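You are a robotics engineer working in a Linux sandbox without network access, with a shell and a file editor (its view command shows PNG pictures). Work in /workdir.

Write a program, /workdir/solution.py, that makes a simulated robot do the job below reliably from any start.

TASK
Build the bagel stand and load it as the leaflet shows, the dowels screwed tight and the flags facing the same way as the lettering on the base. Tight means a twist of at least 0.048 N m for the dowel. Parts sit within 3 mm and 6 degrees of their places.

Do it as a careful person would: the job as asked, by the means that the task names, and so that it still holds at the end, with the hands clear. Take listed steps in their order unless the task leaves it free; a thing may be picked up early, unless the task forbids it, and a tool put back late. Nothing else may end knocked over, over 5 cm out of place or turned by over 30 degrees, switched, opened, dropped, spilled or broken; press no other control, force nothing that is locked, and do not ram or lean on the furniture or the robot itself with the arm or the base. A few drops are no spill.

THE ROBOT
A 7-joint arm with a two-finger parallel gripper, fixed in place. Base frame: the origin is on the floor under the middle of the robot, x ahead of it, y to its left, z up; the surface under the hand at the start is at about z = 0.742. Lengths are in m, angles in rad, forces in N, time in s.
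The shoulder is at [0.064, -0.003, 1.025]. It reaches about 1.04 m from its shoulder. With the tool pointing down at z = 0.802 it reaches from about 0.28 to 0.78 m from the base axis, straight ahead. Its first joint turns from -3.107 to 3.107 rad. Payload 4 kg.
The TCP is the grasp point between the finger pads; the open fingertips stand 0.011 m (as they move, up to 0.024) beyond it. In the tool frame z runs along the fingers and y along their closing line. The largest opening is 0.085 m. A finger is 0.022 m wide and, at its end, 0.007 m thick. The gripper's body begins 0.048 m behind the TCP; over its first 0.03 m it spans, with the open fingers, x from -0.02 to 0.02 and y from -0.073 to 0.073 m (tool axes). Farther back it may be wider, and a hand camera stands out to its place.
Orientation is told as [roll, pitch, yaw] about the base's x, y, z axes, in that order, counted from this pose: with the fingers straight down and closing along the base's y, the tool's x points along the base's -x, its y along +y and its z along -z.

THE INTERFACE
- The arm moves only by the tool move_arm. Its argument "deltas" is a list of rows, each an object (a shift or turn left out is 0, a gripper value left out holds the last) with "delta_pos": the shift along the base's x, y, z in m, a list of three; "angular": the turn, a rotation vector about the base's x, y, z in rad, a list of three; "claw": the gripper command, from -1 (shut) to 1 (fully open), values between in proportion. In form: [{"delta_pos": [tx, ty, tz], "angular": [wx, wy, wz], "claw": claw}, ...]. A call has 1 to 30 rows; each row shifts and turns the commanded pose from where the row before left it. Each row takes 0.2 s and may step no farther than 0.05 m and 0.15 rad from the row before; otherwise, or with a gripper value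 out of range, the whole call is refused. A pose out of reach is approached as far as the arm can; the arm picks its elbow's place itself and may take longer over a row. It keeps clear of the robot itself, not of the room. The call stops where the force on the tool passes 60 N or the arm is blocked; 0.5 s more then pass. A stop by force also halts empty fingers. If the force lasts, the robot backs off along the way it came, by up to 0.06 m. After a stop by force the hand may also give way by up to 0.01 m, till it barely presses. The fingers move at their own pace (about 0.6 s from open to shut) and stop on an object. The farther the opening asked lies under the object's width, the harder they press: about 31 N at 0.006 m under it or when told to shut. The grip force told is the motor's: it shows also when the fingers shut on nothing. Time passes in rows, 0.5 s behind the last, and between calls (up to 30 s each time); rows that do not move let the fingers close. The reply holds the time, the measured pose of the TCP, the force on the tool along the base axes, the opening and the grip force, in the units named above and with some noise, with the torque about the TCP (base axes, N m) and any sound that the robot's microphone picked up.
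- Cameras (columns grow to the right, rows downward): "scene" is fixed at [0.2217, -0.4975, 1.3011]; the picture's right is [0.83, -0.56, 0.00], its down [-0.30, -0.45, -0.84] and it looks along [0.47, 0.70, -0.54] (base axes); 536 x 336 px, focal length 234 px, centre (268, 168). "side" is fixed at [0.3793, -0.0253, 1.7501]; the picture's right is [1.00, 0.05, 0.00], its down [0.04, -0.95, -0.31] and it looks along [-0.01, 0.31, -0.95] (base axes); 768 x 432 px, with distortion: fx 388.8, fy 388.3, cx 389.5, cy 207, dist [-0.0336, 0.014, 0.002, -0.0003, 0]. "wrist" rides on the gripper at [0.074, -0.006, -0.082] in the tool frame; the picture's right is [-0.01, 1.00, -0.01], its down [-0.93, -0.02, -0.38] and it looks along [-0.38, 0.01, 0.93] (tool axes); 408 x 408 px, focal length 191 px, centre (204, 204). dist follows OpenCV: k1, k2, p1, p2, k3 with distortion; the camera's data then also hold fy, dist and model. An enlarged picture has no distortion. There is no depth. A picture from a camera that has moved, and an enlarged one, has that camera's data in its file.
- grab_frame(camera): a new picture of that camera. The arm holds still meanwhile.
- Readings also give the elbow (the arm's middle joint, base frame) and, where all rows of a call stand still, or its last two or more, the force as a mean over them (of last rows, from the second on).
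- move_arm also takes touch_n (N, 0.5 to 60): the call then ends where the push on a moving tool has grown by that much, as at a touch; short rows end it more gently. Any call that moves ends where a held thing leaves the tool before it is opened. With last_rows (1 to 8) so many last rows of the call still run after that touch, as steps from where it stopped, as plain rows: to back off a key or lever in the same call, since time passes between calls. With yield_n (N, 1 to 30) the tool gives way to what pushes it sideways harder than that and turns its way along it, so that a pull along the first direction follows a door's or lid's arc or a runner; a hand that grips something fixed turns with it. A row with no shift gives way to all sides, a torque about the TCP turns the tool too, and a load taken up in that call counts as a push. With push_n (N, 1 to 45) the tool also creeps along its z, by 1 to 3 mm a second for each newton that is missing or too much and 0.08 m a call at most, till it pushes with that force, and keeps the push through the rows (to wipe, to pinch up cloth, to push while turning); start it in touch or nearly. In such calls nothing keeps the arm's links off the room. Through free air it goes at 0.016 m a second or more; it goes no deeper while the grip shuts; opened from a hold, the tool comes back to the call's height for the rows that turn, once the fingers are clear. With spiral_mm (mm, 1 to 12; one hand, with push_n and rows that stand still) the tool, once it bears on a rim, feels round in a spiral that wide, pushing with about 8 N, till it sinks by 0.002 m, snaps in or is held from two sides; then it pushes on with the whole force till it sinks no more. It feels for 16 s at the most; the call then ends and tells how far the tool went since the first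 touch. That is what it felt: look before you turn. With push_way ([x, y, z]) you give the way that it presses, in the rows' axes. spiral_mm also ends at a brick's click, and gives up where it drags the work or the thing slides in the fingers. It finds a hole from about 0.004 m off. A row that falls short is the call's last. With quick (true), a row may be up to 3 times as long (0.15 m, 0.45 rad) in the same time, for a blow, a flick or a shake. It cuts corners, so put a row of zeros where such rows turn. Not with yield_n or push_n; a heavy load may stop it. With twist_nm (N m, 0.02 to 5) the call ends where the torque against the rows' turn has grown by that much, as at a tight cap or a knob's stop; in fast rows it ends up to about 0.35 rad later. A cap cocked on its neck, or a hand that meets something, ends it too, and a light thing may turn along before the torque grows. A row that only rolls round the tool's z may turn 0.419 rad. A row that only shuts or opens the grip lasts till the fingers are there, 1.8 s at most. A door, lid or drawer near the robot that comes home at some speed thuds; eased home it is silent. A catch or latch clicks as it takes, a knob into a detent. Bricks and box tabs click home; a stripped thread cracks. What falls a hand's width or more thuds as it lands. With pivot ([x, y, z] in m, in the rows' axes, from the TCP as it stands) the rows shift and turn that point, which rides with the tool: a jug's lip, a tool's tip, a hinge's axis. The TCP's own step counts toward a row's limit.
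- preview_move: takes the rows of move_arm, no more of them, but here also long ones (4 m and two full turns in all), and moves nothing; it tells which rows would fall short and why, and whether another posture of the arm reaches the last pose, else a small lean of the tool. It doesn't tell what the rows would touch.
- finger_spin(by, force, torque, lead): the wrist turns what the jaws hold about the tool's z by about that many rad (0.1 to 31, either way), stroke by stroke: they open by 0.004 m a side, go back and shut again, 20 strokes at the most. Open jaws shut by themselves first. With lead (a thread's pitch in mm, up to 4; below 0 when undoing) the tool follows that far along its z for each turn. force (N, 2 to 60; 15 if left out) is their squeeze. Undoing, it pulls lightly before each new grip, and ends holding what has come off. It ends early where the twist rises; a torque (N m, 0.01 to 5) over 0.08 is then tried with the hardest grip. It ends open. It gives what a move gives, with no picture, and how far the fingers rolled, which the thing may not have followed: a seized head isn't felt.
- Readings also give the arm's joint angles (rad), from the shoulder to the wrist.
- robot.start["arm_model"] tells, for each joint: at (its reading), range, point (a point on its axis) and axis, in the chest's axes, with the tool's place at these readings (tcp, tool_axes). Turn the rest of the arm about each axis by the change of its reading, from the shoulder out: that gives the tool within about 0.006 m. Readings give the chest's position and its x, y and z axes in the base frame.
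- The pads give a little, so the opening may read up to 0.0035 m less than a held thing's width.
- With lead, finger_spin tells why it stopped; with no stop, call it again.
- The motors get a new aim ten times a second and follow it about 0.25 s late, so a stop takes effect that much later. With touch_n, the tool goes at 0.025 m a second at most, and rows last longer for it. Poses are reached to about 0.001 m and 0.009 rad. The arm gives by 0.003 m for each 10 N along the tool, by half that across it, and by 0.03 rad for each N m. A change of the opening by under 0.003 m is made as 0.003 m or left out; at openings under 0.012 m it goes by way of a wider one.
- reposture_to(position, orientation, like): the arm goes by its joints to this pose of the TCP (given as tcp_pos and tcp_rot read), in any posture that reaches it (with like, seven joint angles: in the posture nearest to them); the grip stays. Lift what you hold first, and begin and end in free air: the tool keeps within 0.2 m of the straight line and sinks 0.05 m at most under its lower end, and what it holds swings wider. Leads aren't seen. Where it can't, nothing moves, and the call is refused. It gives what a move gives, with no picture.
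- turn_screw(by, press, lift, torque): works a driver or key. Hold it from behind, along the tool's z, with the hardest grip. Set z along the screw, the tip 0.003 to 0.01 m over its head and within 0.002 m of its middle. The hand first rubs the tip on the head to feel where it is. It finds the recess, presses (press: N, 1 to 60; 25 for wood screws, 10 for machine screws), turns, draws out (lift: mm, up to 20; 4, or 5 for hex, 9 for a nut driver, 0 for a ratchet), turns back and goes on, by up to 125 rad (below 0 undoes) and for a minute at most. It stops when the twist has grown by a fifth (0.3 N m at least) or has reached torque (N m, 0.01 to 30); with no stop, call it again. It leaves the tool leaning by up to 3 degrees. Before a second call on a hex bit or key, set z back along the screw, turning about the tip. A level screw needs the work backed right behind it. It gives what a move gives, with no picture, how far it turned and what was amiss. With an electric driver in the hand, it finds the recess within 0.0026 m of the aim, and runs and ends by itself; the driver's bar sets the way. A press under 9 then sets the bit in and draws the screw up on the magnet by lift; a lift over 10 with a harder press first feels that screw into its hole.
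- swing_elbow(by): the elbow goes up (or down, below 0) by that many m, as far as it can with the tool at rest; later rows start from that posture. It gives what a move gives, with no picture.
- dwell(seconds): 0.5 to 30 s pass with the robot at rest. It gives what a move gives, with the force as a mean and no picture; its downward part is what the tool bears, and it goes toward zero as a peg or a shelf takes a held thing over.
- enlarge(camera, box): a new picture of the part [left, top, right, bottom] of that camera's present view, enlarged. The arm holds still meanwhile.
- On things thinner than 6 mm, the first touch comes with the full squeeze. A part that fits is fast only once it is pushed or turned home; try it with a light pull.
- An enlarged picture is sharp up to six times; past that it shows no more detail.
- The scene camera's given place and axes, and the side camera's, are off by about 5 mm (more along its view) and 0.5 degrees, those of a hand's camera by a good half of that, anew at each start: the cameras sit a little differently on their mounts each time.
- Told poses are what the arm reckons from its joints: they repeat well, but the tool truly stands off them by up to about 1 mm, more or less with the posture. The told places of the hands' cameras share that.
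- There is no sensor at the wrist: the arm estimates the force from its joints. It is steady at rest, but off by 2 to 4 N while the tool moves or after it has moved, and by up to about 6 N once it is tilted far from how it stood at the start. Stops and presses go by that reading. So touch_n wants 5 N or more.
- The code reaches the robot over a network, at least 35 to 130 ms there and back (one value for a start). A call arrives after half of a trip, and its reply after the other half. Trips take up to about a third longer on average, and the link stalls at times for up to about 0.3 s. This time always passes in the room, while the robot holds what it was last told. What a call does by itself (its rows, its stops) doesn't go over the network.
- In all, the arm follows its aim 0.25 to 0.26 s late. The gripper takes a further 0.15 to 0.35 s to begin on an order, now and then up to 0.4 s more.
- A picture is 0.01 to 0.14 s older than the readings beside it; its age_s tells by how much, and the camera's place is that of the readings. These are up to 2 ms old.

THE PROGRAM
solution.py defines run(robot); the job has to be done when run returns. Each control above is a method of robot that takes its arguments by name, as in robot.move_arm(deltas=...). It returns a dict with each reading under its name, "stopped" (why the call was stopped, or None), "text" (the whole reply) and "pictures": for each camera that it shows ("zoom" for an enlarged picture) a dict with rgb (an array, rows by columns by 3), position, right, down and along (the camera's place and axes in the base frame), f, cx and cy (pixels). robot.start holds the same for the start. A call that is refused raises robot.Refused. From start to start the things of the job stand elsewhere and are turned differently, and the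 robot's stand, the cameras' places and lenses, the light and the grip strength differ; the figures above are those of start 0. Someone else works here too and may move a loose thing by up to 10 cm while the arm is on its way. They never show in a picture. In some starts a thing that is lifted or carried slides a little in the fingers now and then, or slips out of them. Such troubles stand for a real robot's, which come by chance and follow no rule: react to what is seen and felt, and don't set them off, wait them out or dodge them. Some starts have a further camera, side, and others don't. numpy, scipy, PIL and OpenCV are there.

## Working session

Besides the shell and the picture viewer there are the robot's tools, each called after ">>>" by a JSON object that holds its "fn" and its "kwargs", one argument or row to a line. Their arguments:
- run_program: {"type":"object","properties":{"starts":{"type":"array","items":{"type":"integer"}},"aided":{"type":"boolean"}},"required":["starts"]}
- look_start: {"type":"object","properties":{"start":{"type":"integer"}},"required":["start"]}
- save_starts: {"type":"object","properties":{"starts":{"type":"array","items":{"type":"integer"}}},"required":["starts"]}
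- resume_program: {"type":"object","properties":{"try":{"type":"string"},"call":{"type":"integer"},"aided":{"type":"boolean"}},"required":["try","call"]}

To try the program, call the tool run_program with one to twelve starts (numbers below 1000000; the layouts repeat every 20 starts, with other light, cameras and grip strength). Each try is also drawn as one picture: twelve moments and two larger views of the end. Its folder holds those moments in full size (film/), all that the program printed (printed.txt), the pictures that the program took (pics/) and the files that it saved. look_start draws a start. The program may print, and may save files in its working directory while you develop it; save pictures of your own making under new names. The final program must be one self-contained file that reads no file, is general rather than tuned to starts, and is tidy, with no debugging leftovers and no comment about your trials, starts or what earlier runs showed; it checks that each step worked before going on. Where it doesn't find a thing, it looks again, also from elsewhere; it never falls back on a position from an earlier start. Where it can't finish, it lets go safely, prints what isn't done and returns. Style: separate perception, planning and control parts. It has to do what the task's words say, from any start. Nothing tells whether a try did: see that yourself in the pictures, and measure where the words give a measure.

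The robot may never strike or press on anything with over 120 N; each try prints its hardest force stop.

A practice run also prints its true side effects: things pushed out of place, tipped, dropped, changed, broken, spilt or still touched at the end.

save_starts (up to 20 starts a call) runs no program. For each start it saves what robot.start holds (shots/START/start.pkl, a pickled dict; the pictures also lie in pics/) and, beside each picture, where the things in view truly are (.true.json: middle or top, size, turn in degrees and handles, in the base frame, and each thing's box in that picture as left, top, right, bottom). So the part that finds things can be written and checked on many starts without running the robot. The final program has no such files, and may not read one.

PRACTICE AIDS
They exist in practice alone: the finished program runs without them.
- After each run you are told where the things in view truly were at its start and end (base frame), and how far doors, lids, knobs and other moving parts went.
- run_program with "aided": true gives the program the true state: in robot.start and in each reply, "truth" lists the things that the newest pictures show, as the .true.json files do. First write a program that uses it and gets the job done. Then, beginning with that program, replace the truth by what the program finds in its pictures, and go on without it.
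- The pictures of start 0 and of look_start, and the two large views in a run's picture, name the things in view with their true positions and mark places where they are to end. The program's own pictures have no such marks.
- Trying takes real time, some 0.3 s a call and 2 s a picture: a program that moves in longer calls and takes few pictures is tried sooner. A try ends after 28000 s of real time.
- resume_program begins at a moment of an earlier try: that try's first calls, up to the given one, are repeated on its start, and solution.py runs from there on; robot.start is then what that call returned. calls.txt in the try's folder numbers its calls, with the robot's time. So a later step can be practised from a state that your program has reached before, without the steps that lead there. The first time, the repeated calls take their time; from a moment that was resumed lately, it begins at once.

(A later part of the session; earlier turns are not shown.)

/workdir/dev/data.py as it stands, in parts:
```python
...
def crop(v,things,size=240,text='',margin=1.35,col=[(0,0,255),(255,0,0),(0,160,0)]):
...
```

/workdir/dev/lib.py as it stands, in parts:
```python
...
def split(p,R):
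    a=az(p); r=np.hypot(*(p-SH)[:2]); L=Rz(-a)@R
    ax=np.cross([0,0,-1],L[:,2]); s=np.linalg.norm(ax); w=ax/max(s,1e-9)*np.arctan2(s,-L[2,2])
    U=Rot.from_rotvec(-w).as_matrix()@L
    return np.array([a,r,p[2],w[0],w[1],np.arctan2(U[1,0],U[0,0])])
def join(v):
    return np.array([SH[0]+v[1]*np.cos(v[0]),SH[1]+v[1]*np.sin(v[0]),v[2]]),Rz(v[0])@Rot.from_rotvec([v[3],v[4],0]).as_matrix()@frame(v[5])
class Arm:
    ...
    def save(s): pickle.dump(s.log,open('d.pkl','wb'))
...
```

View /workdir/runs/065_start2000/film.png

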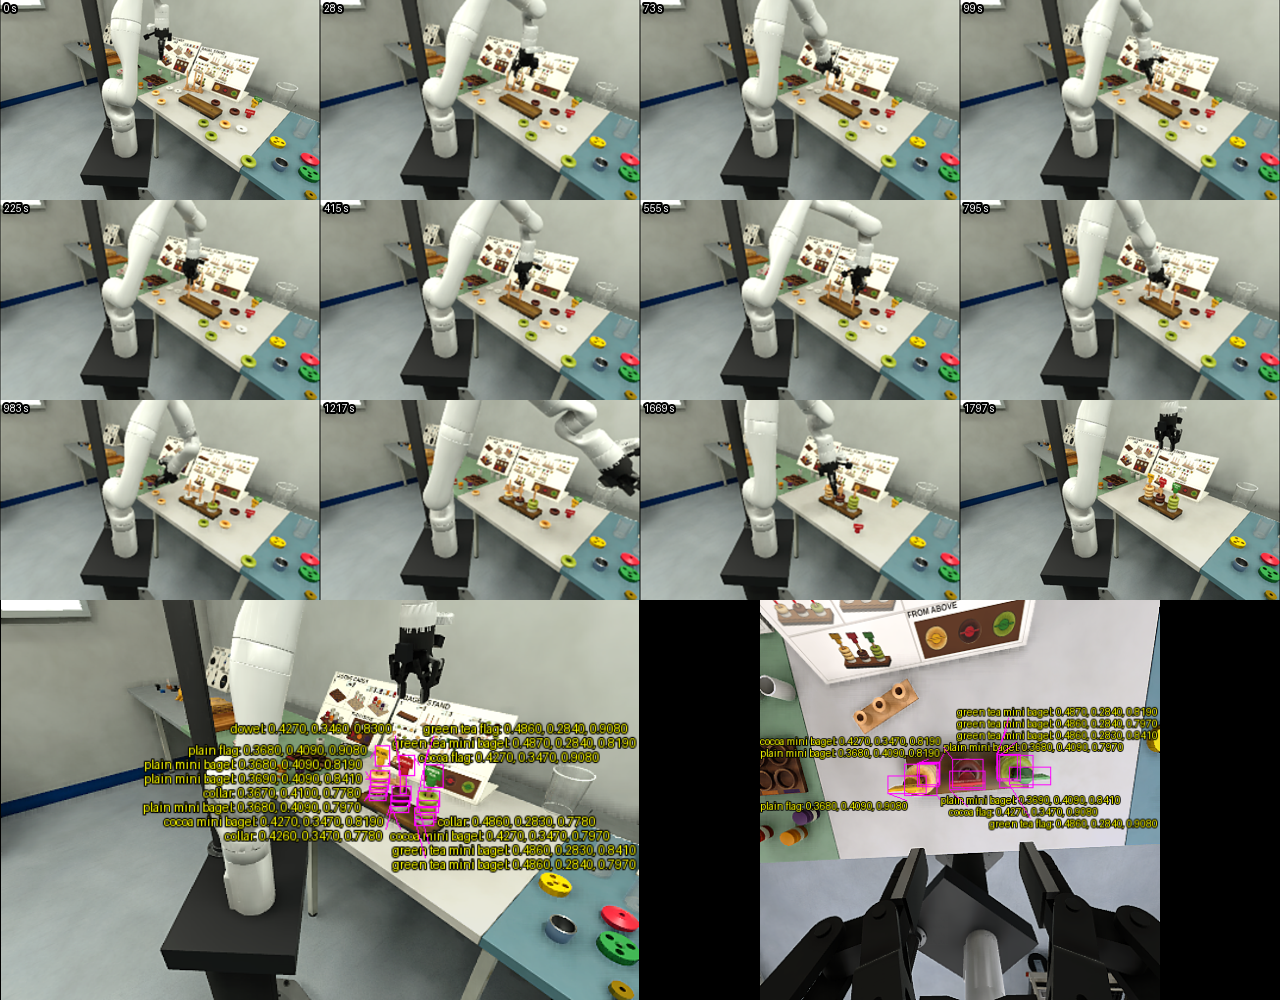

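View /workdir/runs/065_start2303/film.png

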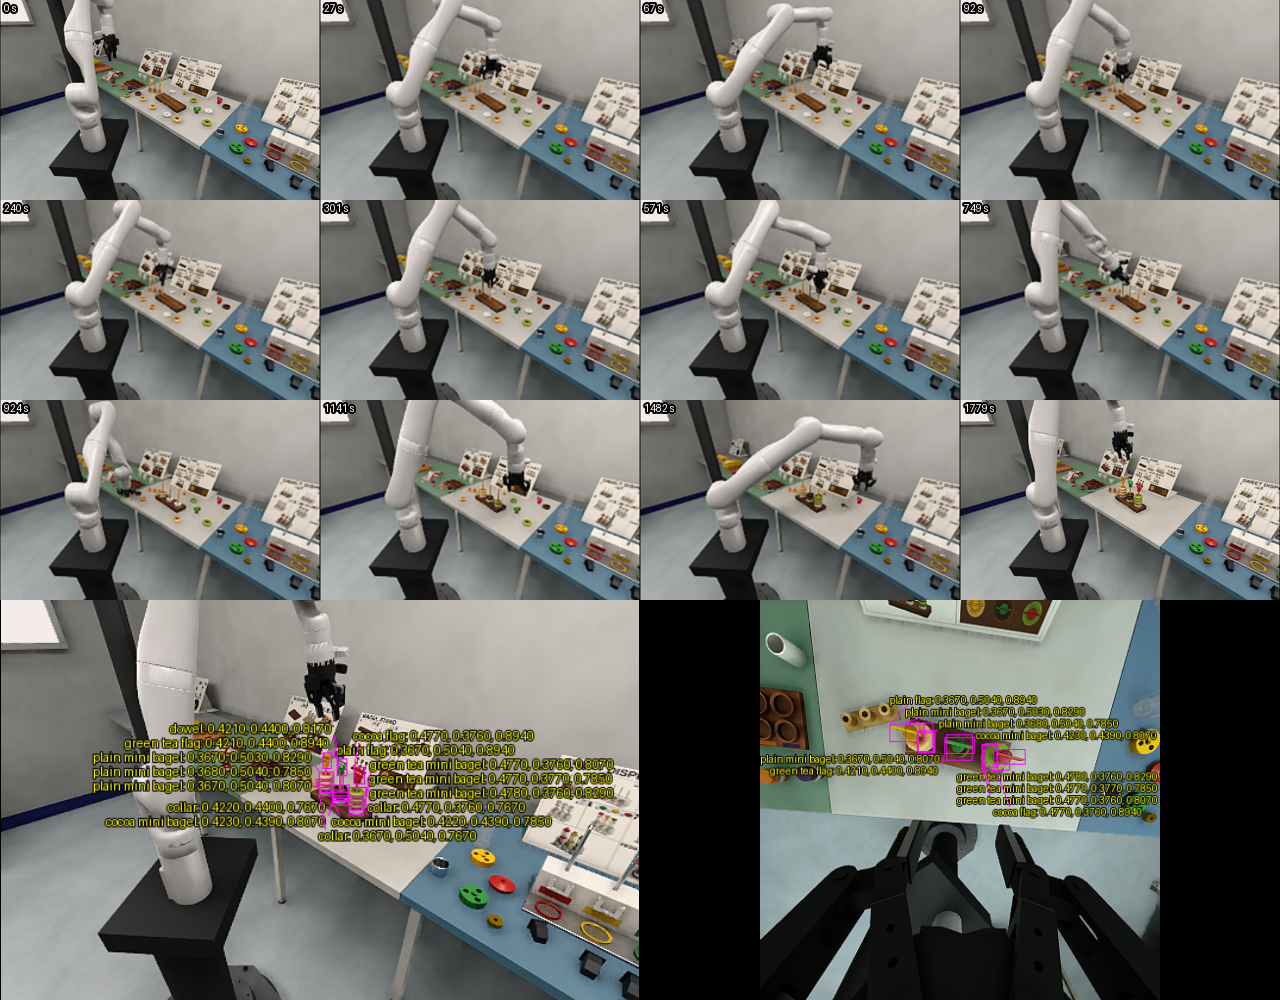

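```bash
cd /workdir && wc -l src/*.py && cat src/4_*.py
```

```text
   338 src/1_geometry.py
   810 src/2_perception.py
   751 src/3_planning.py
   717 src/4_control.py
  2616 total


# ========================================================================= control

DOWN_AXES = np.diag([-1.0, 1.0, -1.0])
ATTEMPTS = 6
TIGHTENING_TORQUE = 0.07
SOFT_GRIP, LEAST_FIRM_GRIP = 0.8, 3.0
# Misfits, in tolerances: those that get a part straightened at each look, and the most that
# measuring errors can explain.
NOTABLE_MISFITS, MOST_MISFIT = (0.65, 0.75, 0.9), 1.5
# How far a part is aimed off, ahead and sideways, at each try to get it into place.
FEELING_AIMS = 0.002 * np.array([(0, 0), (0, 0), (1, 0), (-1, 0), (0, 0), (0, 1), (0, -1), (0, 0),
                                 (2, 0), (-2, 0), (0, 0)])
# How far past its entry a part is lowered by feel, and how far it must get to count as entered.
ENTRY_DEPTHS = dict(dowel=(0.012, 0.005), collar=(0.018, 0.014), bagel=(0.018, 0.014),
                    flag=(0.022, 0.007))
SWEEP_AZIMUTHS = np.linspace(1.2, -1.2, 9)
SURVEY_SHIFTS = 0, 0.15, -0.15
# Bearings from that of the base, and distances from the shoulder.
SEARCH_SPOTS = (0, 0.5), (0, 0.72), (0.45, 0.6), (-0.45, 0.6), (0.8, 0.6), (-0.8, 0.6)
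# The hand's roll, lean and height over the base.
CALIBRATION_STATIONS = (2, 0, 0.18), (0, 0.5, 0.2), (-2, 0, 0.18), (-1, 0.3, 0.22), (1, 0.3, 0.22)


class Setback(Exception):
    """A step went wrong in a way that another attempt may mend."""


class Arm:
    """Moves the arm and the gripper, and keeps their latest readings."""

    def __init__(self, robot, reach):
        self.robot, self.reach, self.state = robot, reach, robot.start

    @property
    def pose(self):
        axes = Rotation.from_euler("xyz", self.state["tcp_rot"]).as_matrix() @ DOWN_AXES
        return pose_of(self.state["tcp_pos"], axes)

    @property
    def opening(self):
        return self.state["opening"]

    @property
    def squeeze(self):
        return self.state["finger_force"]

    @property
    def posture(self):
        return np.array(self.state["joint angles"])

    def mean_squeeze(self, level):
        """The grip force, averaged till it is clear on which side of a level it lies."""
        readings = [self.squeeze]
        while len(readings) < 6 and abs(np.mean(readings) - level) * len(readings) < 0.65:
            self.state = self.robot.dwell(seconds=0.5)
            readings.append(self.squeeze)
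        return np.mean(readings)

    def is_at(self, goal, distance, angle):
        return is_near(self.pose, goal, distance, angle)

    def follow(self, way, **options):
        """Go through closely spaced poses. Tells whether nothing stopped the arm."""
        rows = [dict(delta_pos=(b - a)[:3, 3].tolist(),
                     angular=turn_vector(b[:3, :3] @ a[:3, :3].T).tolist())
                for a, b in itertools.pairwise([self.pose, *way, way[-1]])]
        for first in range(0, len(rows), 30):
            self.state = self.robot.move_arm(deltas=rows[first:first + 30], **options)
            if self.state["stopped"]:
                return False
        return True

    def slide(self, goal, step=0.02, **options):
        return self.follow(line_between(self.pose, goal, step, 0.1), **options)

    def take_posture(self, posture):
        """Go there by the joints or, where that is refused, along the same way in rows."""
        pose = self.reach.tool_pose(posture)
        angles = Rotation.from_matrix(pose[:3, :3] @ DOWN_AXES).as_euler("xyz")
        try:
            self.state = self.robot.reposture_to(
                position=pose[:3, 3].tolist(), orientation=angles.tolist(), like=posture.tolist())
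        except self.robot.Refused:
            way = map(self.reach.tool_pose, postures_between(self.posture, posture, 0.06))
            return self.follow([step for leg in itertools.pairwise([self.pose, *way])
                                for step in line_between(*leg, 0.03, 0.1)])
        return not self.state["stopped"]

    def swing(self, postures):
        return all(self.take_posture(posture)
                   for leg in itertools.pairwise([self.posture, *postures])
                   for posture in postures_between(*leg, 1.2))

    def travel(self, route, goal):
        return ((self.is_at(route.lifted, 0.003, 1) or self.slide(route.lifted, 0.03))
                and self.swing(route.postures[1:])
                and (self.is_at(goal, 0.003, 0.02) or self.slide(goal, 0.03)))

    def rise(self, height, step=0.02):
        return self.slide(shifted(self.pose, height * UP), step)

    def settle(self, goal):
        """Take out what is left of the error after a move. Tiny steps overshoot, so are halved."""
        if not self.is_at(goal, 0.001, 0.01):
            self.slide(goal)
        if not self.is_at(goal, 0.0005, 0.005):
            self.slide(shifted(goal, (self.pose - goal)[:3, 3] / 2))

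    def set_opening(self, width):
        claw = float(np.clip(2 * width / MAX_OPENING - 1, -1, 1))
        self.state = self.robot.move_arm(deltas=[dict(claw=claw)] * 2)
        if self.state["stopped"]:
            self.state = self.robot.move_arm(deltas=[dict(claw=claw)] * 2)

    def screw_in(self):
        """Spin what stands between the fingers. Tells whether it took the tightening torque."""
        self.state = self.robot.finger_spin(by=28, force=15, torque=TIGHTENING_TORQUE,
                                            lead=THREAD_LEAD_MM)
        return "torque asked" in (self.state["stopped"] or "")


class Camera:
    """Takes enlarged pictures with the hand's camera and returns them as views."""

    def __init__(self, robot, arm):
        self.robot, self.arm = robot, arm
        picture = robot.grab_frame(camera="wrist")["pictures"]["wrist"]
        self.mount = inverse(arm.pose) @ told_pose(picture)
        self.f, self.size = picture["f"], min(picture["rgb"].shape[:2])
        self.centre = np.array([picture["cx"], picture["cy"]])
        self.mount_error, self.cast = np.eye(4), None

    def _enlarge(self, left, top, side):
        box = [int(left), int(top), int(left) + int(side), int(top) + int(side)]
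        picture = self.robot.enlarge(camera="wrist", box=box)["pictures"]["zoom"]
        hand = [apply(self.arm.pose, piece) for piece in finger_pieces(self.arm.opening) + [PALM]]
        cast = paper_colour(picture["rgb"]) if self.cast is None else self.cast
        return View(picture, self.mount_error, cast, hand)

    def wide(self):
        """Two views that cover what the camera sees beyond the fingers."""
        side = int(0.68 * self.size)
        return [self._enlarge(left, 0, side) for left in (0, self.size - side)]

    def close_up(self, points, margin):
        """A view that just holds these points and a margin round them."""
        local = apply(inverse(self.arm.pose @ self.mount @ self.mount_error), points).reshape(-1, 3)
        depth = np.maximum(local[:, 2:], 0.02)
        low, high = [np.clip(self.centre + self.f * pick((local[:, :2] + side) / depth, axis=0),
                             0, self.size) for pick, side in ((np.min, -margin), (np.max, margin))]
        side = np.clip(np.max(high - low), self.size / 6, 0.9 * self.size)
        return self._enlarge(*np.clip((low + high - side) / 2, 0, self.size - side), side)


class Pilot:
    """Takes the hand and its camera from place to place, clear of what is on the table."""

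    def __init__(self, robot):
        self.scene, self.reach = Scene(), Reach(robot.start)
        self.arm = Arm(robot, self.reach)
        self.camera = Camera(robot, self.arm)
        self.planner = Planner(self.scene, self.reach, self.camera.mount)

    def go(self, goal, load=None):
        """Travel through free air; a load is given in the tool frame."""
        arm = self.arm
        if not arm.travel(self.planner.route(arm.pose, arm.posture, goal, arm.opening, load), goal):
            if "blocked" in arm.state["stopped"]:
                self.reach.failed.append(goal)
            raise Setback(f"the arm stopped on its way ({arm.state['stopped']})")
        if not arm.is_at(goal, 0.004, 0.03):
            self.reach.failed.append(goal)
            raise Setback("a pose is out of reach")

    def look_at(self, points, margin, slant, **options):
        """Go where the camera sees these points well, and take a view of them."""
        pose = self.planner.viewpoint(points[::len(points) // 24 + 1], slant, self.arm.pose,
                                      self.arm.opening, **options)
        if pose is None:
            raise Setback("there is no place to look from")
        self.go(pose)
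        return self.camera.close_up(points, margin)

    def look_around(self, points, margin, slant, count=2, **options):
        """Views of these points from directions well apart."""
        views, apart = [], 1.7 if count == 2 else 2.0

        def side_cost(side):
            used = np.array([bearing(view.eye - points.mean(axis=0)) for view in views])
            return 3 * len(used) * np.max(np.abs(np.abs(wrap(side - used)) - apart), initial=0)

        for _ in range(count):
            views.append(self.look_at(points, margin, slant, side_cost=side_cost, **options))
        return views

    def hover(self, azimuth, far=False):
        """Go high over the near or the far part of the table."""
        self.go(self.planner.vantage(azimuth, far))


class Scout:
    """Looks for things, and keeps the scene up to date with what it sees."""

    def __init__(self, pilot):
        self.pilot, self.scene, self.reach = pilot, pilot.scene, pilot.reach
        self.camera, self.planner = pilot.camera, pilot.planner
        self.ahead = self.reach.azimuth(pilot.arm.pose[:3, 3])

    def sight_holes(self, base_pose, scale, doubt):
        sightings = []
        for number, hole in enumerate(hole_places(base_pose, scale)):
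            view = self.camera.close_up(hole, doubt + 0.008)
            pixel = find_insert(view, hole, doubt)
            if pixel is not None:
                sightings.append((view, number, pixel))
        return sightings

    def search_base(self):
        """A rough pose of the bare base and sightings of its three holes."""
        for azimuth in SWEEP_AZIMUTHS:
            self.pilot.hover(azimuth)
            views = self.camera.wide()
            for guess in base_candidates(views, views[0].eye, TABLE_GUESS, base_shape(), 0.55):
                sightings = self.sight_holes(guess.pose, 1.0, 0.028)
                if len(sightings) == 3:
                    return guess.pose, sightings
        raise Setback("the base is nowhere to be seen")

    def measure_base(self):
        """Locate the base and calibrate the camera, by the holes as seen from several sides."""
        guess, sightings = self.search_base()
        pose, scale, _, _ = calibrate(sightings, guess)
        azimuth = self.reach.azimuth(pose[:3, 3])
        for count, (roll, lean, height) in enumerate(CALIBRATION_STATIONS, 1):
            over = pose[:3, 3] + height * UP - 0.08 * lean * toward(azimuth + roll)
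            self.pilot.go(pose_of(over, hand_axes(azimuth + roll, lean)))
            sightings += self.sight_holes(pose, scale, 0.018)
            pose, scale, mount_error, miss = calibrate(sightings, guess)
            if miss > 0.0015:
                raise Setback("the views of the base's holes disagree")
            self.camera.mount_error = mount_error
            if count >= 3 and len(sightings) >= 14 - count:
                self.scene.set_base(pose, scale)
                self.ahead = azimuth
                return
        raise Setback("the base's holes are seen too seldom")

    def track_base(self, views):
        """Make sure that the stand is where it was, or else locate it anew."""
        scene, known = self.scene, self.scene.base
        seen = refine(known, [view.without(scene.fitted) for view in views], BASE_SLACK)
        if seen.match > FAIR_MATCH and np.abs(seen.points - known.points).max() < 0.004:
            return
        guesses = base_candidates(views, known.position, scene.table, known.shape, 0.25)
        seen = max([seen] + [refine(guess, views, BASE_SLACK) for guess in guesses],
                   key=lambda base: base.match - level_distance(base.pose, known.pose))
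        seen = fit(seen, self.pilot.look_around(seen.points, 0.02, 0.3), BASE_SLACK / 2)
        if seen.match < 0.35:
            raise Setback("the stand is nowhere to be seen")
        reversed_ends = seen.pose[:3, 0] @ known.pose[:3, 0] < 0
        scene.set_base(seen.spun(np.pi * reversed_ends).pose, scene.scale)

    def find_parts(self, views, middle, radius, doubted):
        """Bring the scene's loose parts round a point into line with these views.

        Doubted parts are kept only if they are seen again. Parts in new places are strays.
        """
        scene, before = self.scene, self.scene.loose
        views = [view.without(scene.fitted + scene.strays).screened_by(scene.boards)
                 for view in views]
        scene.loose = [old for old in before
                       if old.stray or not (old in doubted or is_gone(old, views))]
        chart = TableMap(views, middle, radius)
        found = [thing for part in kit_parts(scene.shapes)
                 if scene.missing(part) and (part.kind != "dowel" or len(views) > 1)
                 for thing in find_standing(chart, part, scene.table)
                 if distance_outside(scene.base.points[:, :2], thing.middle[None]) > 0]
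        for part in found:
            if scene.stages and not part.hidden_under:
                part.stray = not any(overlap(part, old) for old in before)
        scene.note(found + [refine(old, views, RESTING_SLACK[old.kind])
                            for old in doubted if not old.stray])

    def overview(self, shift):
        """Views of the whole table. The first ones set the colour cast for all that follow."""
        views = []
        for offset, far in ((-0.55, False), (-0.3, True), (0.3, True), (0.55, False), (0, False)):
            self.pilot.hover(self.ahead + shift + offset, far)
            views += self.camera.wide()
        if self.camera.cast is None:
            self.camera.cast = np.median([view.cast for view in views], axis=0)
            for view in views:
                view.cast = self.camera.cast
        return views

    def survey(self, views):
        """Note anew where the stand and the loose parts are, by an overview."""
        self.track_base(views)
        self.find_parts(views, self.scene.base.position, 0.6, self.scene.loose)

    def read_leaflet(self):
        """Find the leaflet and the parts of the kit, and take over the leaflet's stages."""
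        scene = self.scene
        for views in map(self.overview, SURVEY_SHIFTS):
            if readings := [read for view in views for read in read_leaflets(view, scene.table)]:
                leaflet = best_of(readings)
                scene.boards = [leaflet.board]
                self.survey(views)
                scene.stages = job_stages(leaflet)
< truncated lines 317-393 >
...    yield step, part

    def inspect(self, step):
        """The step's part as two views show it on the stand, or None if it isn't there."""
        seat, post = self.scene.seat(step), self.scene.post(step.post)
        with self.scene.assuming(seat):
            views = self.pilot.look_around(np.vstack([seat.points, post.position]), 0.02, 0.6)
        seen = fit_seated(seat, post, views)
        return seen if seen.match > FAIR_MATCH else None


class Fitter:
    """Takes parts in the hand and fits them to the stand."""

    def __init__(self, pilot):
        self.pilot, self.scene, self.reach = pilot, pilot.scene, pilot.reach
        self.arm, self.camera, self.planner = pilot.arm, pilot.camera, pilot.planner
        self.taken = None  # the part in the hand, where it was before
        self.grip = None

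    @property
    def load(self):
        """The part in the hand, in the tool frame."""
        return replace(self.taken, pose=inverse(self.grip.hand), hidden_under=0.0)

    @property
    def held(self):
        return self.load.at(self.arm.pose @ self.load.pose)

    def holds(self):
        return (abs(self.arm.opening - self.grip.width) < 0.0025 + 0.12 * self.grip.width
                and (self.taken.kind == "bagel" or self.arm.squeeze > LEAST_FIRM_GRIP))

    def squeeze_softly(self, width):
        """Close on soft food a little farther each time, till the grip just carries it.

        The jaws take no small steps, and they drive hard where they stall a millimetre short of
        their order. So each try starts from a wider opening and aims barely under the last.
        """
        opening = 0.99 * width
        while opening > 0.88 * width:
            self.arm.set_opening(opening)
            squeeze = self.arm.mean_squeeze(SOFT_GRIP)
            if squeeze > SOFT_GRIP:
                return
            opening -= 0.0002 if squeeze > SOFT_GRIP / 2 else 0.0004
            self.arm.set_opening(opening + 0.005)
        raise Setback("the fingers find nothing between them")

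    def grasp(self, part, grip):
        """Look once more from just over the part, then close the fingers on it."""
        arm = self.arm
        arm.set_opening(grip.opening)
        self.pilot.go(backed_off(grip.hand_at(part)))
        self.scene.forget(part)
        self.scene.last_handled = part.middle
        close = self.camera.close_up(part.points, 0.012).without(self.scene.posts)
        part = fit(part, [close], slack(0.002, 0.0003, yaw=0.05))
        if part.match < 0.5:
            raise Setback("the part is no longer where it was")
        hand = grip.hand_at(part)
        arm.slide(backed_off(hand, 0.8))
        arm.slide(hand, 0.004, touch_n=7)
        if not arm.is_at(hand, 0.003, 0.03):
            self.reach.failed.append(hand)
            raise Setback("the fingers met something on their way down")
        if part.kind == "bagel":
            self.squeeze_softly(grip.width)
        else:
            arm.set_opening(max(grip.width - 0.005, grip.width / 3))
        self.taken, self.grip = part, grip

    def take(self, part, grip):
        self.grasp(part, grip)
        if not (self.holds() and self.arm.rise(APPROACH, 0.01) and self.holds()):
            raise Setback("the part isn't in the hand")

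    def let_go(self):
        self.scene.last_handled = self.held.middle
        self.arm.set_opening(max(np.ptp(self.load.points[:, 1]) + 0.008, 0.026))
        self.taken = self.grip = None

    def set_down(self, placed):
        """Leave the held part in a pose on the table, and draw the fingers back from it."""
        arm, hand = self.arm, placed.pose @ self.grip.hand
        self.pilot.go(shifted(hand, APPROACH * UP), self.load)
        arm.slide(shifted(hand, 0.0005 * UP), 0.004, touch_n=7)
        self.let_go()
        self.scene.loose.append(placed)
        arm.slide(shifted(arm.pose, -APPROACH * hand[:3, 2]), 0.01)

    def put_back(self):
        """Set down what the hand holds where it came from, and lift the hand clear."""
        if self.taken and self.measure_load():
            self.set_down(self.taken)
        if self.taken:
            self.let_go()
        if self.arm.pose[2, 3] < self.scene.table + TRAVEL_HEIGHT + APPROACH:
            self.arm.rise(APPROACH)

    def drag(self, part, hand, shift):
        """Bear lightly on a part with the shut fingers, and slide it over the table."""
        arm = self.arm
        arm.set_opening(0.001)
        self.pilot.go(backed_off(hand))
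        arm.slide(backed_off(hand, 0.3), 0.005, touch_n=6)
        if not arm.slide(shifted(hand, -0.018 * UP), 0.0015, touch_n=6):
            arm.slide(shifted(arm.pose, shift), 0.004, push_n=7, push_way=[0, 0, -1])
        arm.rise(APPROACH)
        self.scene.forget(part)
        self.scene.loose.append(replace(part, pose=shifted(part.pose, 0.8 * shift), stray=True))

    def rearrange(self, part):
        """Bring a part into the open and as upright as it gets. Tells whether there was a way."""
        if plan := self.planner.clearing(part):
            self.take(*plan)
            _, placed = self.planner.resting_place(self.taken, self.grip)
            self.set_down(replace(placed, stray=True, hidden_under=0.0) if placed else self.taken)
        elif part.kind != "bagel" and part.stray and (plan := self.planner.drag(part)):
            self.drag(part, *plan)
        return bool(plan)

    def measure_load(self, view=None):
        """Correct the held part's pose in the hand from a view. Tells whether it is there."""
        held = self.held
        seen = fit_held(held, view or self.camera.close_up(held.points, 0.014), self.arm.pose)
        if seen.match > 0.4:
            self.grip = replace(self.grip, hand=inverse(seen.pose) @ self.arm.pose)
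        return self.holds() and (seen.match > 0.4 or held.kind != "bagel")

    def sight_entry(self, step, view):
        """Where the view shows the hole or the post's top that the step's part goes to."""
        entry = self.scene.entry(step)
        if step.kind == "dowel":
            pixel = find_insert(view, entry, 0.008)
            return None if pixel is None else view.on_level(pixel, entry[2])
        top = replace(self.scene.post(step.post), hidden_under=entry[2] - 0.025)
        seen = fit(top, [view.without([self.held])], slack(0.002))
        return seen.position if seen.match > 0.45 else None

    def line_up(self, step):
        """Bring the held part near its place, and measure both in one view. Gives the delivery."""
        entry = self.scene.entry(step)
        for _ in range(3):
            planned = self.grip
            _, delivery = self.planner.delivery(step, planned, self.arm.posture)
            if delivery is None:
                raise Setback("the part can't be brought to its place as it is held")
            seated = delivery.seated
            self.pilot.go(delivery.waiting, self.load)
            view = self.camera.close_up(np.vstack([self.held.points, entry]), 0.014)
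            if not self.measure_load(view):
                raise Setback("the part has left the hand")
            seen = self.sight_entry(step, view)
            if seen is not None and is_near(planned.hand, self.grip.hand, 0.004, 0.06):
                return replace(delivery, seated=seated.at(shifted(seated.pose, seen - entry)))
        raise Setback("the stand isn't where it was")

    def poise(self, pose):
        """Hold the part at this pose, however it has slid in the fingers."""
        for _ in range(3):
            aimed = self.grip.hand
            if not (self.arm.slide(pose @ aimed) and self.measure_load()):
                raise Setback("the part has left the hand")
            self.arm.settle(pose @ self.grip.hand)
            if is_near(aimed, self.grip.hand, 0.0015, 0.02):
                return

    def thread_on(self, step, delivery, offset):
        """Lower the part through its entry, aiming off by an offset. Tells whether it went."""
        arm, seated = self.arm, shifted(delivery.seated.pose, offset)
        depth = self.scene.entry(step)[2] - delivery.seated.points[:, 2].min()
        aim, enough = ENTRY_DEPTHS[step.kind]
        self.poise(shifted(seated, (depth + 0.013) * UP))
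        home = seated @ self.grip.hand
        arm.slide(shifted(home, (depth - aim) * UP), 0.0015, touch_n=6)
        sunk = home[2, 3] + depth - arm.pose[2, 3]
        entered = sunk > enough
        if sunk < 0:  # it touched early, so it has slid down in the fingers
            self.grip = replace(self.grip, hand=shifted(self.grip.hand, -sunk * UP))
        if entered and delivery.seated.is_ring:
            low = shifted(home, (delivery.drop + 0.0015) * UP)
            if arm.slide(low, 0.005, touch_n=9):
                arm.settle(low)
        if entered:
            self.let_go()
        arm.rise(max(home[2, 3] + depth + 0.02 - arm.pose[2, 3], APPROACH * entered))
        return entered

    def put(self, step):
        """Line the held part up by sight and lower it into place; feel round if it sticks."""
        for ahead, sideways in FEELING_AIMS:
            delivery, across = self.line_up(step), self.arm.pose[:3, 1]
            if self.thread_on(step, delivery, ahead * np.cross(UP, across) + sideways * across):
                return
        raise Setback("the part doesn't go on")

    def tighten(self, step):
        """Grasp the dowel that stands in its hole from straight above, and screw it tight."""
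        arm, post = self.arm, self.scene.post(step.post)
        loose = post.at(shifted(post.pose, THREAD_TRAVEL * UP))
        hand = pose_of(loose.position - 0.01 * UP, hand_axes(self.reach.azimuth(post.position)))
        arm.set_opening(0.036)
        with self.scene.assuming(loose):
            self.pilot.go(shifted(hand, APPROACH * UP))
        arm.settle(shifted(hand, APPROACH * UP))
        view = self.camera.close_up(loose.points, 0.015)
        if fit(loose, [view], slack(0.003, 0.002, 0.03)).match < 0.4:
            raise Setback("the dowel doesn't stand in its hole")
        if not arm.slide(hand, 0.005, touch_n=7):
            raise Setback("the fingers met something on their way down")
        tight = any(arm.screw_in() and arm.screw_in() for _ in range(5))
        arm.set_opening(0.03)
        arm.rise(APPROACH)
        if not tight:
            raise Setback("the dowel doesn't come tight")

    def straighten(self, step, part):
        """Grasp a part that is on the stand but not in its seat, and move it there."""
        if plan := self.planner.grasp(part, step):
            correction = turned_like(self.scene.seat(step), part).pose @ inverse(part.pose)
            self.grasp(*plan)
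            hand = shifted(correction @ self.taken.pose @ self.grip.hand, 0.001 * UP)
            if self.arm.slide(hand, 0.003, touch_n=7):
                self.arm.settle(hand)
            self.let_go()
            self.arm.rise(APPROACH)


class Job:
    """Finds the kit, then takes the leaflet's steps one by one and checks each."""

    def __init__(self, robot):
        self.robot, self.pilot = robot, Pilot(robot)
        self.scene = self.pilot.scene
        self.scout, self.fitter = Scout(self.pilot), Fitter(self.pilot)
        self.under_way = None  # the step whose part was taken last, till it is found in place

    def persist(self, action):
        """Try something till it works, with the hand freed after each setback."""
        for attempt in range(ATTEMPTS):
            try:
                if attempt:
                    self.fitter.put_back()
                return action(attempt)
            except (Setback, self.robot.Refused) as setback:
                reason = str(setback)
        raise Setback(reason)

    def prepare(self, _attempt):
        self.scout.measure_base()
        self.scout.read_leaflet()
        self.scout.find_front()

    def fetch(self, steps):
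        """Take a part for one of the steps, and tell which. An awkward one is rearranged first."""
        for _ in range(ATTEMPTS):
            awkward = []
            for step, part in self.scout.parts_for(steps):
                if plan := self.pilot.planner.grasp(part, step):
                    self.fitter.take(*plan)
                    return step
                if not part.stray:
                    awkward.append(part)
                elif self.fitter.rearrange(part):
                    break
            else:
                if not any(map(self.fitter.rearrange, awkward)):
                    break
        raise Setback("no part for the next step is found within the hand's reach")

    def adjust(self, step):
        """Look at a step's part on the stand, and set it right where it is off. Gives the part."""
        part = self.scout.inspect(step)
        for notable in NOTABLE_MISFITS:
            if part and step.kind != "dowel" and self.scene.misfit(step, part) > notable:
                self.fitter.straighten(step, part)
                part = self.scout.inspect(step)
        return part

    def readjust(self):
        """Set right those parts on the stand that a falling part may have struck."""
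        for step in self.scene.exposed_steps:
            self.scene.done.remove(step)
            try:
                self.adjust(step)
            finally:
                self.scene.done.append(step)

    def finish(self, step):
        """Tighten the step's part if it is a dowel, and see that it is in its place."""
        if step.kind == "dowel":
            self.fitter.tighten(step)
        part = self.adjust(step)
        if part is None or self.scene.misfit(step, part) > MOST_MISFIT:
            raise Setback(f"the {step} isn't in its place")
        self.scene.done.append(step)
        self.under_way = None

    def advance(self, attempt):
        """Get one more step done. After a setback, first see how things stand."""
        if attempt:
            shift = SURVEY_SHIFTS[(attempt - 1) % len(SURVEY_SHIFTS)]
            self.scout.survey(self.scout.overview(shift))
            if not (self.under_way and self.scout.inspect(self.under_way)):
                self.under_way = None
                self.scout.round_up()
                if self.scene.strays:
                    self.readjust()
        if not self.under_way:
            self.under_way = self.fetch(self.scene.open_stages[0])
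            self.fitter.put(self.under_way)
        self.finish(self.under_way)

    def run(self):
        try:
            self.persist(self.prepare)
            while self.scene.open_stages:
                self.persist(self.advance)
            print("The stand is built and loaded.")
        except Setback as setback:
            left = ", ".join(str(step) for stage in self.scene.open_stages for step in stage)
            print(f"Stopped because {setback}. Not done: {left or 'the whole stand'}.")
        with suppress(Setback, self.robot.Refused):
            self.fitter.put_back()
            self.pilot.hover(self.scout.ahead)


def run(robot):
    Job(robot).run()
```

```bash
cd /workdir && md5sum solution.py runs/065_start2000/solution.py && ls runs/065_start2000/film && ls runs/065_start2000/pics | wc -l && ls runs/065_start2000/pics | head -10 && ls runs/065_start2000/pics | tail -6 && for d in runs/065_start*; do echo $d $(ls $d/pics/*.png | wc -l) $(awk '{print $4}' $d/calls.txt | sort | uniq -c | tr '\n' ' '); done; ls dev; cat dev/mk.sh
```

```text
2718f9ad923d4905d5c7cd86633d6934  solution.py
2718f9ad923d4905d5c7cd86633d6934  runs/065_start2000/solution.py
00_0s.png
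01_28s.png
02_73s.png
03_99s.png
04_225s.png
05_415s.png
06_555s.png
07_795s.png
08_983s.png
09_1217s.png
10_1669s.png
11_1797s.png
378
000_scene.json
000_scene.png
000_side.json
000_side.png
000_wrist.json
000_wrist.png
001_wrist.json
001_wrist.png
004_zoom.json
004_zoom.png
808_zoom.json
808_zoom.png
814_zoom.json
814_zoom.png
816_zoom.json
816_zoom.png
runs/065_start2000 189 22 dwell 185 enlarge 9 finger_spin 1 grab_frame 381 move_arm 170 reposture_to
runs/065_start2101 141 43 dwell 137 enlarge 9 finger_spin 1 grab_frame 336 move_arm 128 reposture_to
runs/065_start2202 138 16 dwell 134 enlarge 9 finger_spin 1 grab_frame 325 move_arm 124 reposture_to
runs/065_start2303 176 23 dwell 172 enlarge 9 finger_spin 1 grab_frame 369 move_arm 170 reposture_to
runs/065_start2404 138 48 dwell 134 enlarge 10 finger_spin 1 grab_frame 331 move_arm 125 reposture_to
runs/065_start2505 158 41 dwell 154 enlarge 9 finger_spin 1 grab_frame 339 move_arm 149 reposture_to
runs/065_start2606 138 35 dwell 134 enlarge 11 finger_spin 1 grab_frame 345 move_arm 132 reposture_to
runs/065_start2707 161 38 dwell 157 enlarge 9 finger_spin 1 grab_frame 323 move_arm 158 reposture_to
runs/065_start2808 139 23 dwell 135 enlarge 9 finger_spin 1 grab_frame 338 move_arm 138 reposture_to
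runs/065_start2909 138 16 dwell 134 enlarge 9 finger_spin 1 grab_frame 336 move_arm 128 reposture_to
c1.py
c2.py
cal.py
col.py
data.py
drop1.py
drop2.py
e1.py
e2.py
e3.py
e4.py
e5.py
e6.py
e7.py
e8.py
e9.py
ed.py
fits.py
force_skew.py
harness.py
lg.sh
lib.py
lint.py
m.py
md.py
mk.sh
mont.py
only_dc.py
only_dowels.py
only_flags.py
pics.py
res.py
seg.sh
t1.py
t10.py
t11.py
t12.py
t13.py
t14.py
t15.py
t16.py
t17.py
t18.py
t19.py
t2.py
t20.py
t21.py
t22.py
t23.py
t24.py
t25.py
t26.py
t27.py
t28.py
t29.py
t3.py
t30.py
t31.py
t32.py
t33.py
t34.py
t35.py
t36.py
t37.py
t38.py
t39.py
t4.py
t40.py
t41.py
t42.py
t43.py
t44.py
t45.py
t46.py
t47.py
t48.py
t49.py
t5.py
t50.py
t51.py
t52.py
t53.py
t54.py
t55.py
t56.py
t57.py
t58.py
t59.py
t6.py
t7.py
t8.py
t9.py
tr.py
truth.py
#!/bin/sh
cd /workdir; cat src/[1-4]_*.py dev/harness.py "$@" > solution.py; python3 -c "import ast;ast.parse(open('solution.py').read())"
```

```bash
cd /workdir && sed -n 312,398p src/4_control.py; python3 - <<'E'
import glob,re
for d in sorted(glob.glob('/workdir/runs/065_start*')):
    rows=[l.split() for l in open(d+'/calls.txt')]
    s=''.join({'reposture_to':'R','enlarge':'e','move_arm':'m','finger_spin':'S','dwell':'d','grab_frame':'g'}.get(r[3],'?') for r in rows)
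    print(d[-4:], [(m.start()+1, rows[m.start()][1]) for m in re.finditer(r'(?:[Rm]+ee(?!e)){5}', s)])
E
```

```text
                return
        raise Setback("the leaflet is nowhere to be seen")

    def find_front(self):
        """Turn the base's frame so that the lettered side is its front."""
        base, scores = self.scene.base, {}
        for side in (1, -1):
            face, outward = side_face(base, side), bearing(side * base.pose[:3, 1])
            view = self.pilot.look_at(face[::23, ::20].reshape(-1, 3), 0.012, 0.55, distance=0.36,
                                      side_cost=lambda side: 4 * abs(wrap(side - outward)))
            scores[side] = lettering_score(view, face)
        if scores[1] > scores[-1]:
            self.scene.base = base.spun(np.pi)

    def find_stray(self, views, part, spot, reach):
        scene = self.scene
        return find_tumbled(views, part, scene.base, scene.fixed + scene.loose, spot, reach)

    def examine(self, guess):
        """Look at a stray from three sides, and note how it lies if it is there."""
        scene = self.scene
        scene.forget(guess)
        with scene.assuming(guess):
            views = self.pilot.look_around(guess.points, 0.04, 0.55, 3)
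        reach = 0.025 + np.ptp(guess.points, axis=0).max() / 2
        seen = self.find_stray(views, guess, guess.middle, reach)
        seen = levelled(right_way_round(seen, views), (scene.table, scene.base.position[2]))
        scene.note([replace(seen, stray=True)])

    def search(self, spot):
        """Look round a spot for the parts that aren't accounted for, however they lie."""
        scene, spot = self.scene, np.append(spot[:2], self.scene.table)
        views = self.pilot.look_around(spot[None], 0.2, 0.45, 3, distance=0.42)
        for part in scene.unaccounted:
            guesses = sorted((self.find_stray(views, part, spot + shift, 0.1)
                              for shift in corners((-0.1, 0.1), (-0.1, 0.1), (0,))),
                             key=lambda guess: -guess.match)
            for guess in spread_out(guesses, 2, 0.03):
                if guess.match > 0.4 and alike(part, scene.unaccounted):
                    self.examine(guess)

    def round_up(self):
        """Look closely at strays and doubtful parts, and search for those not accounted for."""
        scene = self.scene
        for part in list(scene.loose):
            if part.stray or part.hidden_under or part.match < SURE_MATCH:
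                with suppress(Setback):
                    self.revisit(part)
        spots = [] if scene.last_handled is None else [scene.last_handled]
        spots += [self.reach.spot(self.ahead + aside, radius, 0) for aside, radius in SEARCH_SPOTS]
        for spot in spots:
            if scene.unaccounted:
                with suppress(Setback):
                    self.search(spot)

    def revisit(self, known):
        """Look closely at where a part was last seen."""
        if known.stray:
            self.examine(known)
            return
        if known.kind == "dowel":
            views = self.pilot.look_around(known.points, 0.06, 0.6)
        else:
            views = [self.pilot.look_at(known.points, 0.1, 0.25, distance=0.33)]
        doubted = [old for old in self.scene.loose if overlap(old, known)]
        self.find_parts(views, known.middle, 0.16, doubted)

    def parts_for(self, steps):
        """Pairs of one of these steps and a part for it, each freshly looked at in its turn."""
        scene = self.scene
        needed = {part: step for step in reversed(steps) for part in alike(step, scene.loose)}
        for known, step in sorted(needed.items(), key=lambda pair: self.planner.rank(pair[0])):
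            self.revisit(known)
            for part in alike(step, scene.loose):
                if norm(part.middle - known.middle) < (0.06 if part.stray else 0.02):
                    scene.work_area.append(part.position[:2])
                    yield step, part

    def inspect(self, step):
        """The step's part as two views show it on the stand, or None if it isn't there."""
        seat, post = self.scene.seat(step), self.scene.post(step.post)
        with self.scene.assuming(seat):
            views = self.pilot.look_around(np.vstack([seat.points, post.position]), 0.02, 0.6)
        seen = fit_seated(seat, post, views)
        return seen if seen.match > FAIR_MATCH else None


2000 [(20, '35.6'), (194, '710.2'), (617, '1520.1')]
2101 [(20, '34.8')]
2202 [(20, '35.2')]
2303 [(20, '34.3'), (567, '1423.9')]
2404 [(20, '35.4')]
2505 [(20, '35.2'), (223, '724.5')]
2606 [(20, '36.7')]
2707 [(21, '37.2'), (369, '1050.4')]
2808 [(20, '35.4')]
2909 [(21, '38.7')]
```

```bash
cd /workdir && python3 - <<'E'
import glob,re
from PIL import Image, ImageDraw
cases=[('2000',194),('2000',617),('2303',567),('2505',223),('2707',369)]
S=230;N=7
im=Image.new('RGB',(S*N,S*len(cases)))
for j,(s,c) in enumerate(cases):
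    d=f'runs/065_start{s}'
    rows=[l.split() for l in open(d+'/calls.txt')]
    en=[r for r in rows if r[3]=='enlarge']
    pics=sorted(glob.glob(d+'/pics/*_zoom.png'),key=lambda p:int(p.split('/')[-1].split('_')[0]))
    print(s,len(en),len(pics), ''.join({'reposture_to':'R','enlarge':'e','move_arm':'m','finger_spin':'S','dwell':'d','grab_frame':'g'}[r[3]] for r in rows[c-36:c-1]))
    sel=[(r,p) for r,p in zip(en,pics) if int(r[0])<c][-N:]
    for i,(r,p) in enumerate(sel):
        t=Image.open(p).convert('RGB').resize((S,S))
        ImageDraw.Draw(t).text((3,3),f'{s} call {r[0]} {r[1]}s',fill=(255,0,255))
        im.paste(t,(i*S,j*S))
im.save('/tmp/setbacks065.png')
ds=sorted(glob.glob('runs/065_start*'))
W,H=400,300
im=Image.new('RGB',(W*4,H*3))
for k,d in enumerate(ds):
    t=Image.open(d+'/film.png').convert('RGB').crop((760,600,1160,900))
    ImageDraw.Draw(t).text((3,285),d[-4:],fill=(255,0,0))
    im.paste(t,((k%4)*W,(k//4)*H))
im.save('/tmp/ends065.png')
E
```

```text
2000 185 185 RRmemmmmmRmememmmmmmmRRmemRmeRemRme
2000 185 185 mmmmmmRememmmmmmmRReReRemRmemmmmmRe
2303 172 172 mddmmRRmememmmmmmReRRReRemRmemmmmme
2505 154 154 mRRmemmmmmmememmmmmmmRRRmeRReRemRme
2707 157 157 mmmdmmdddddmmRememmmmmmmReReRemRRme
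```

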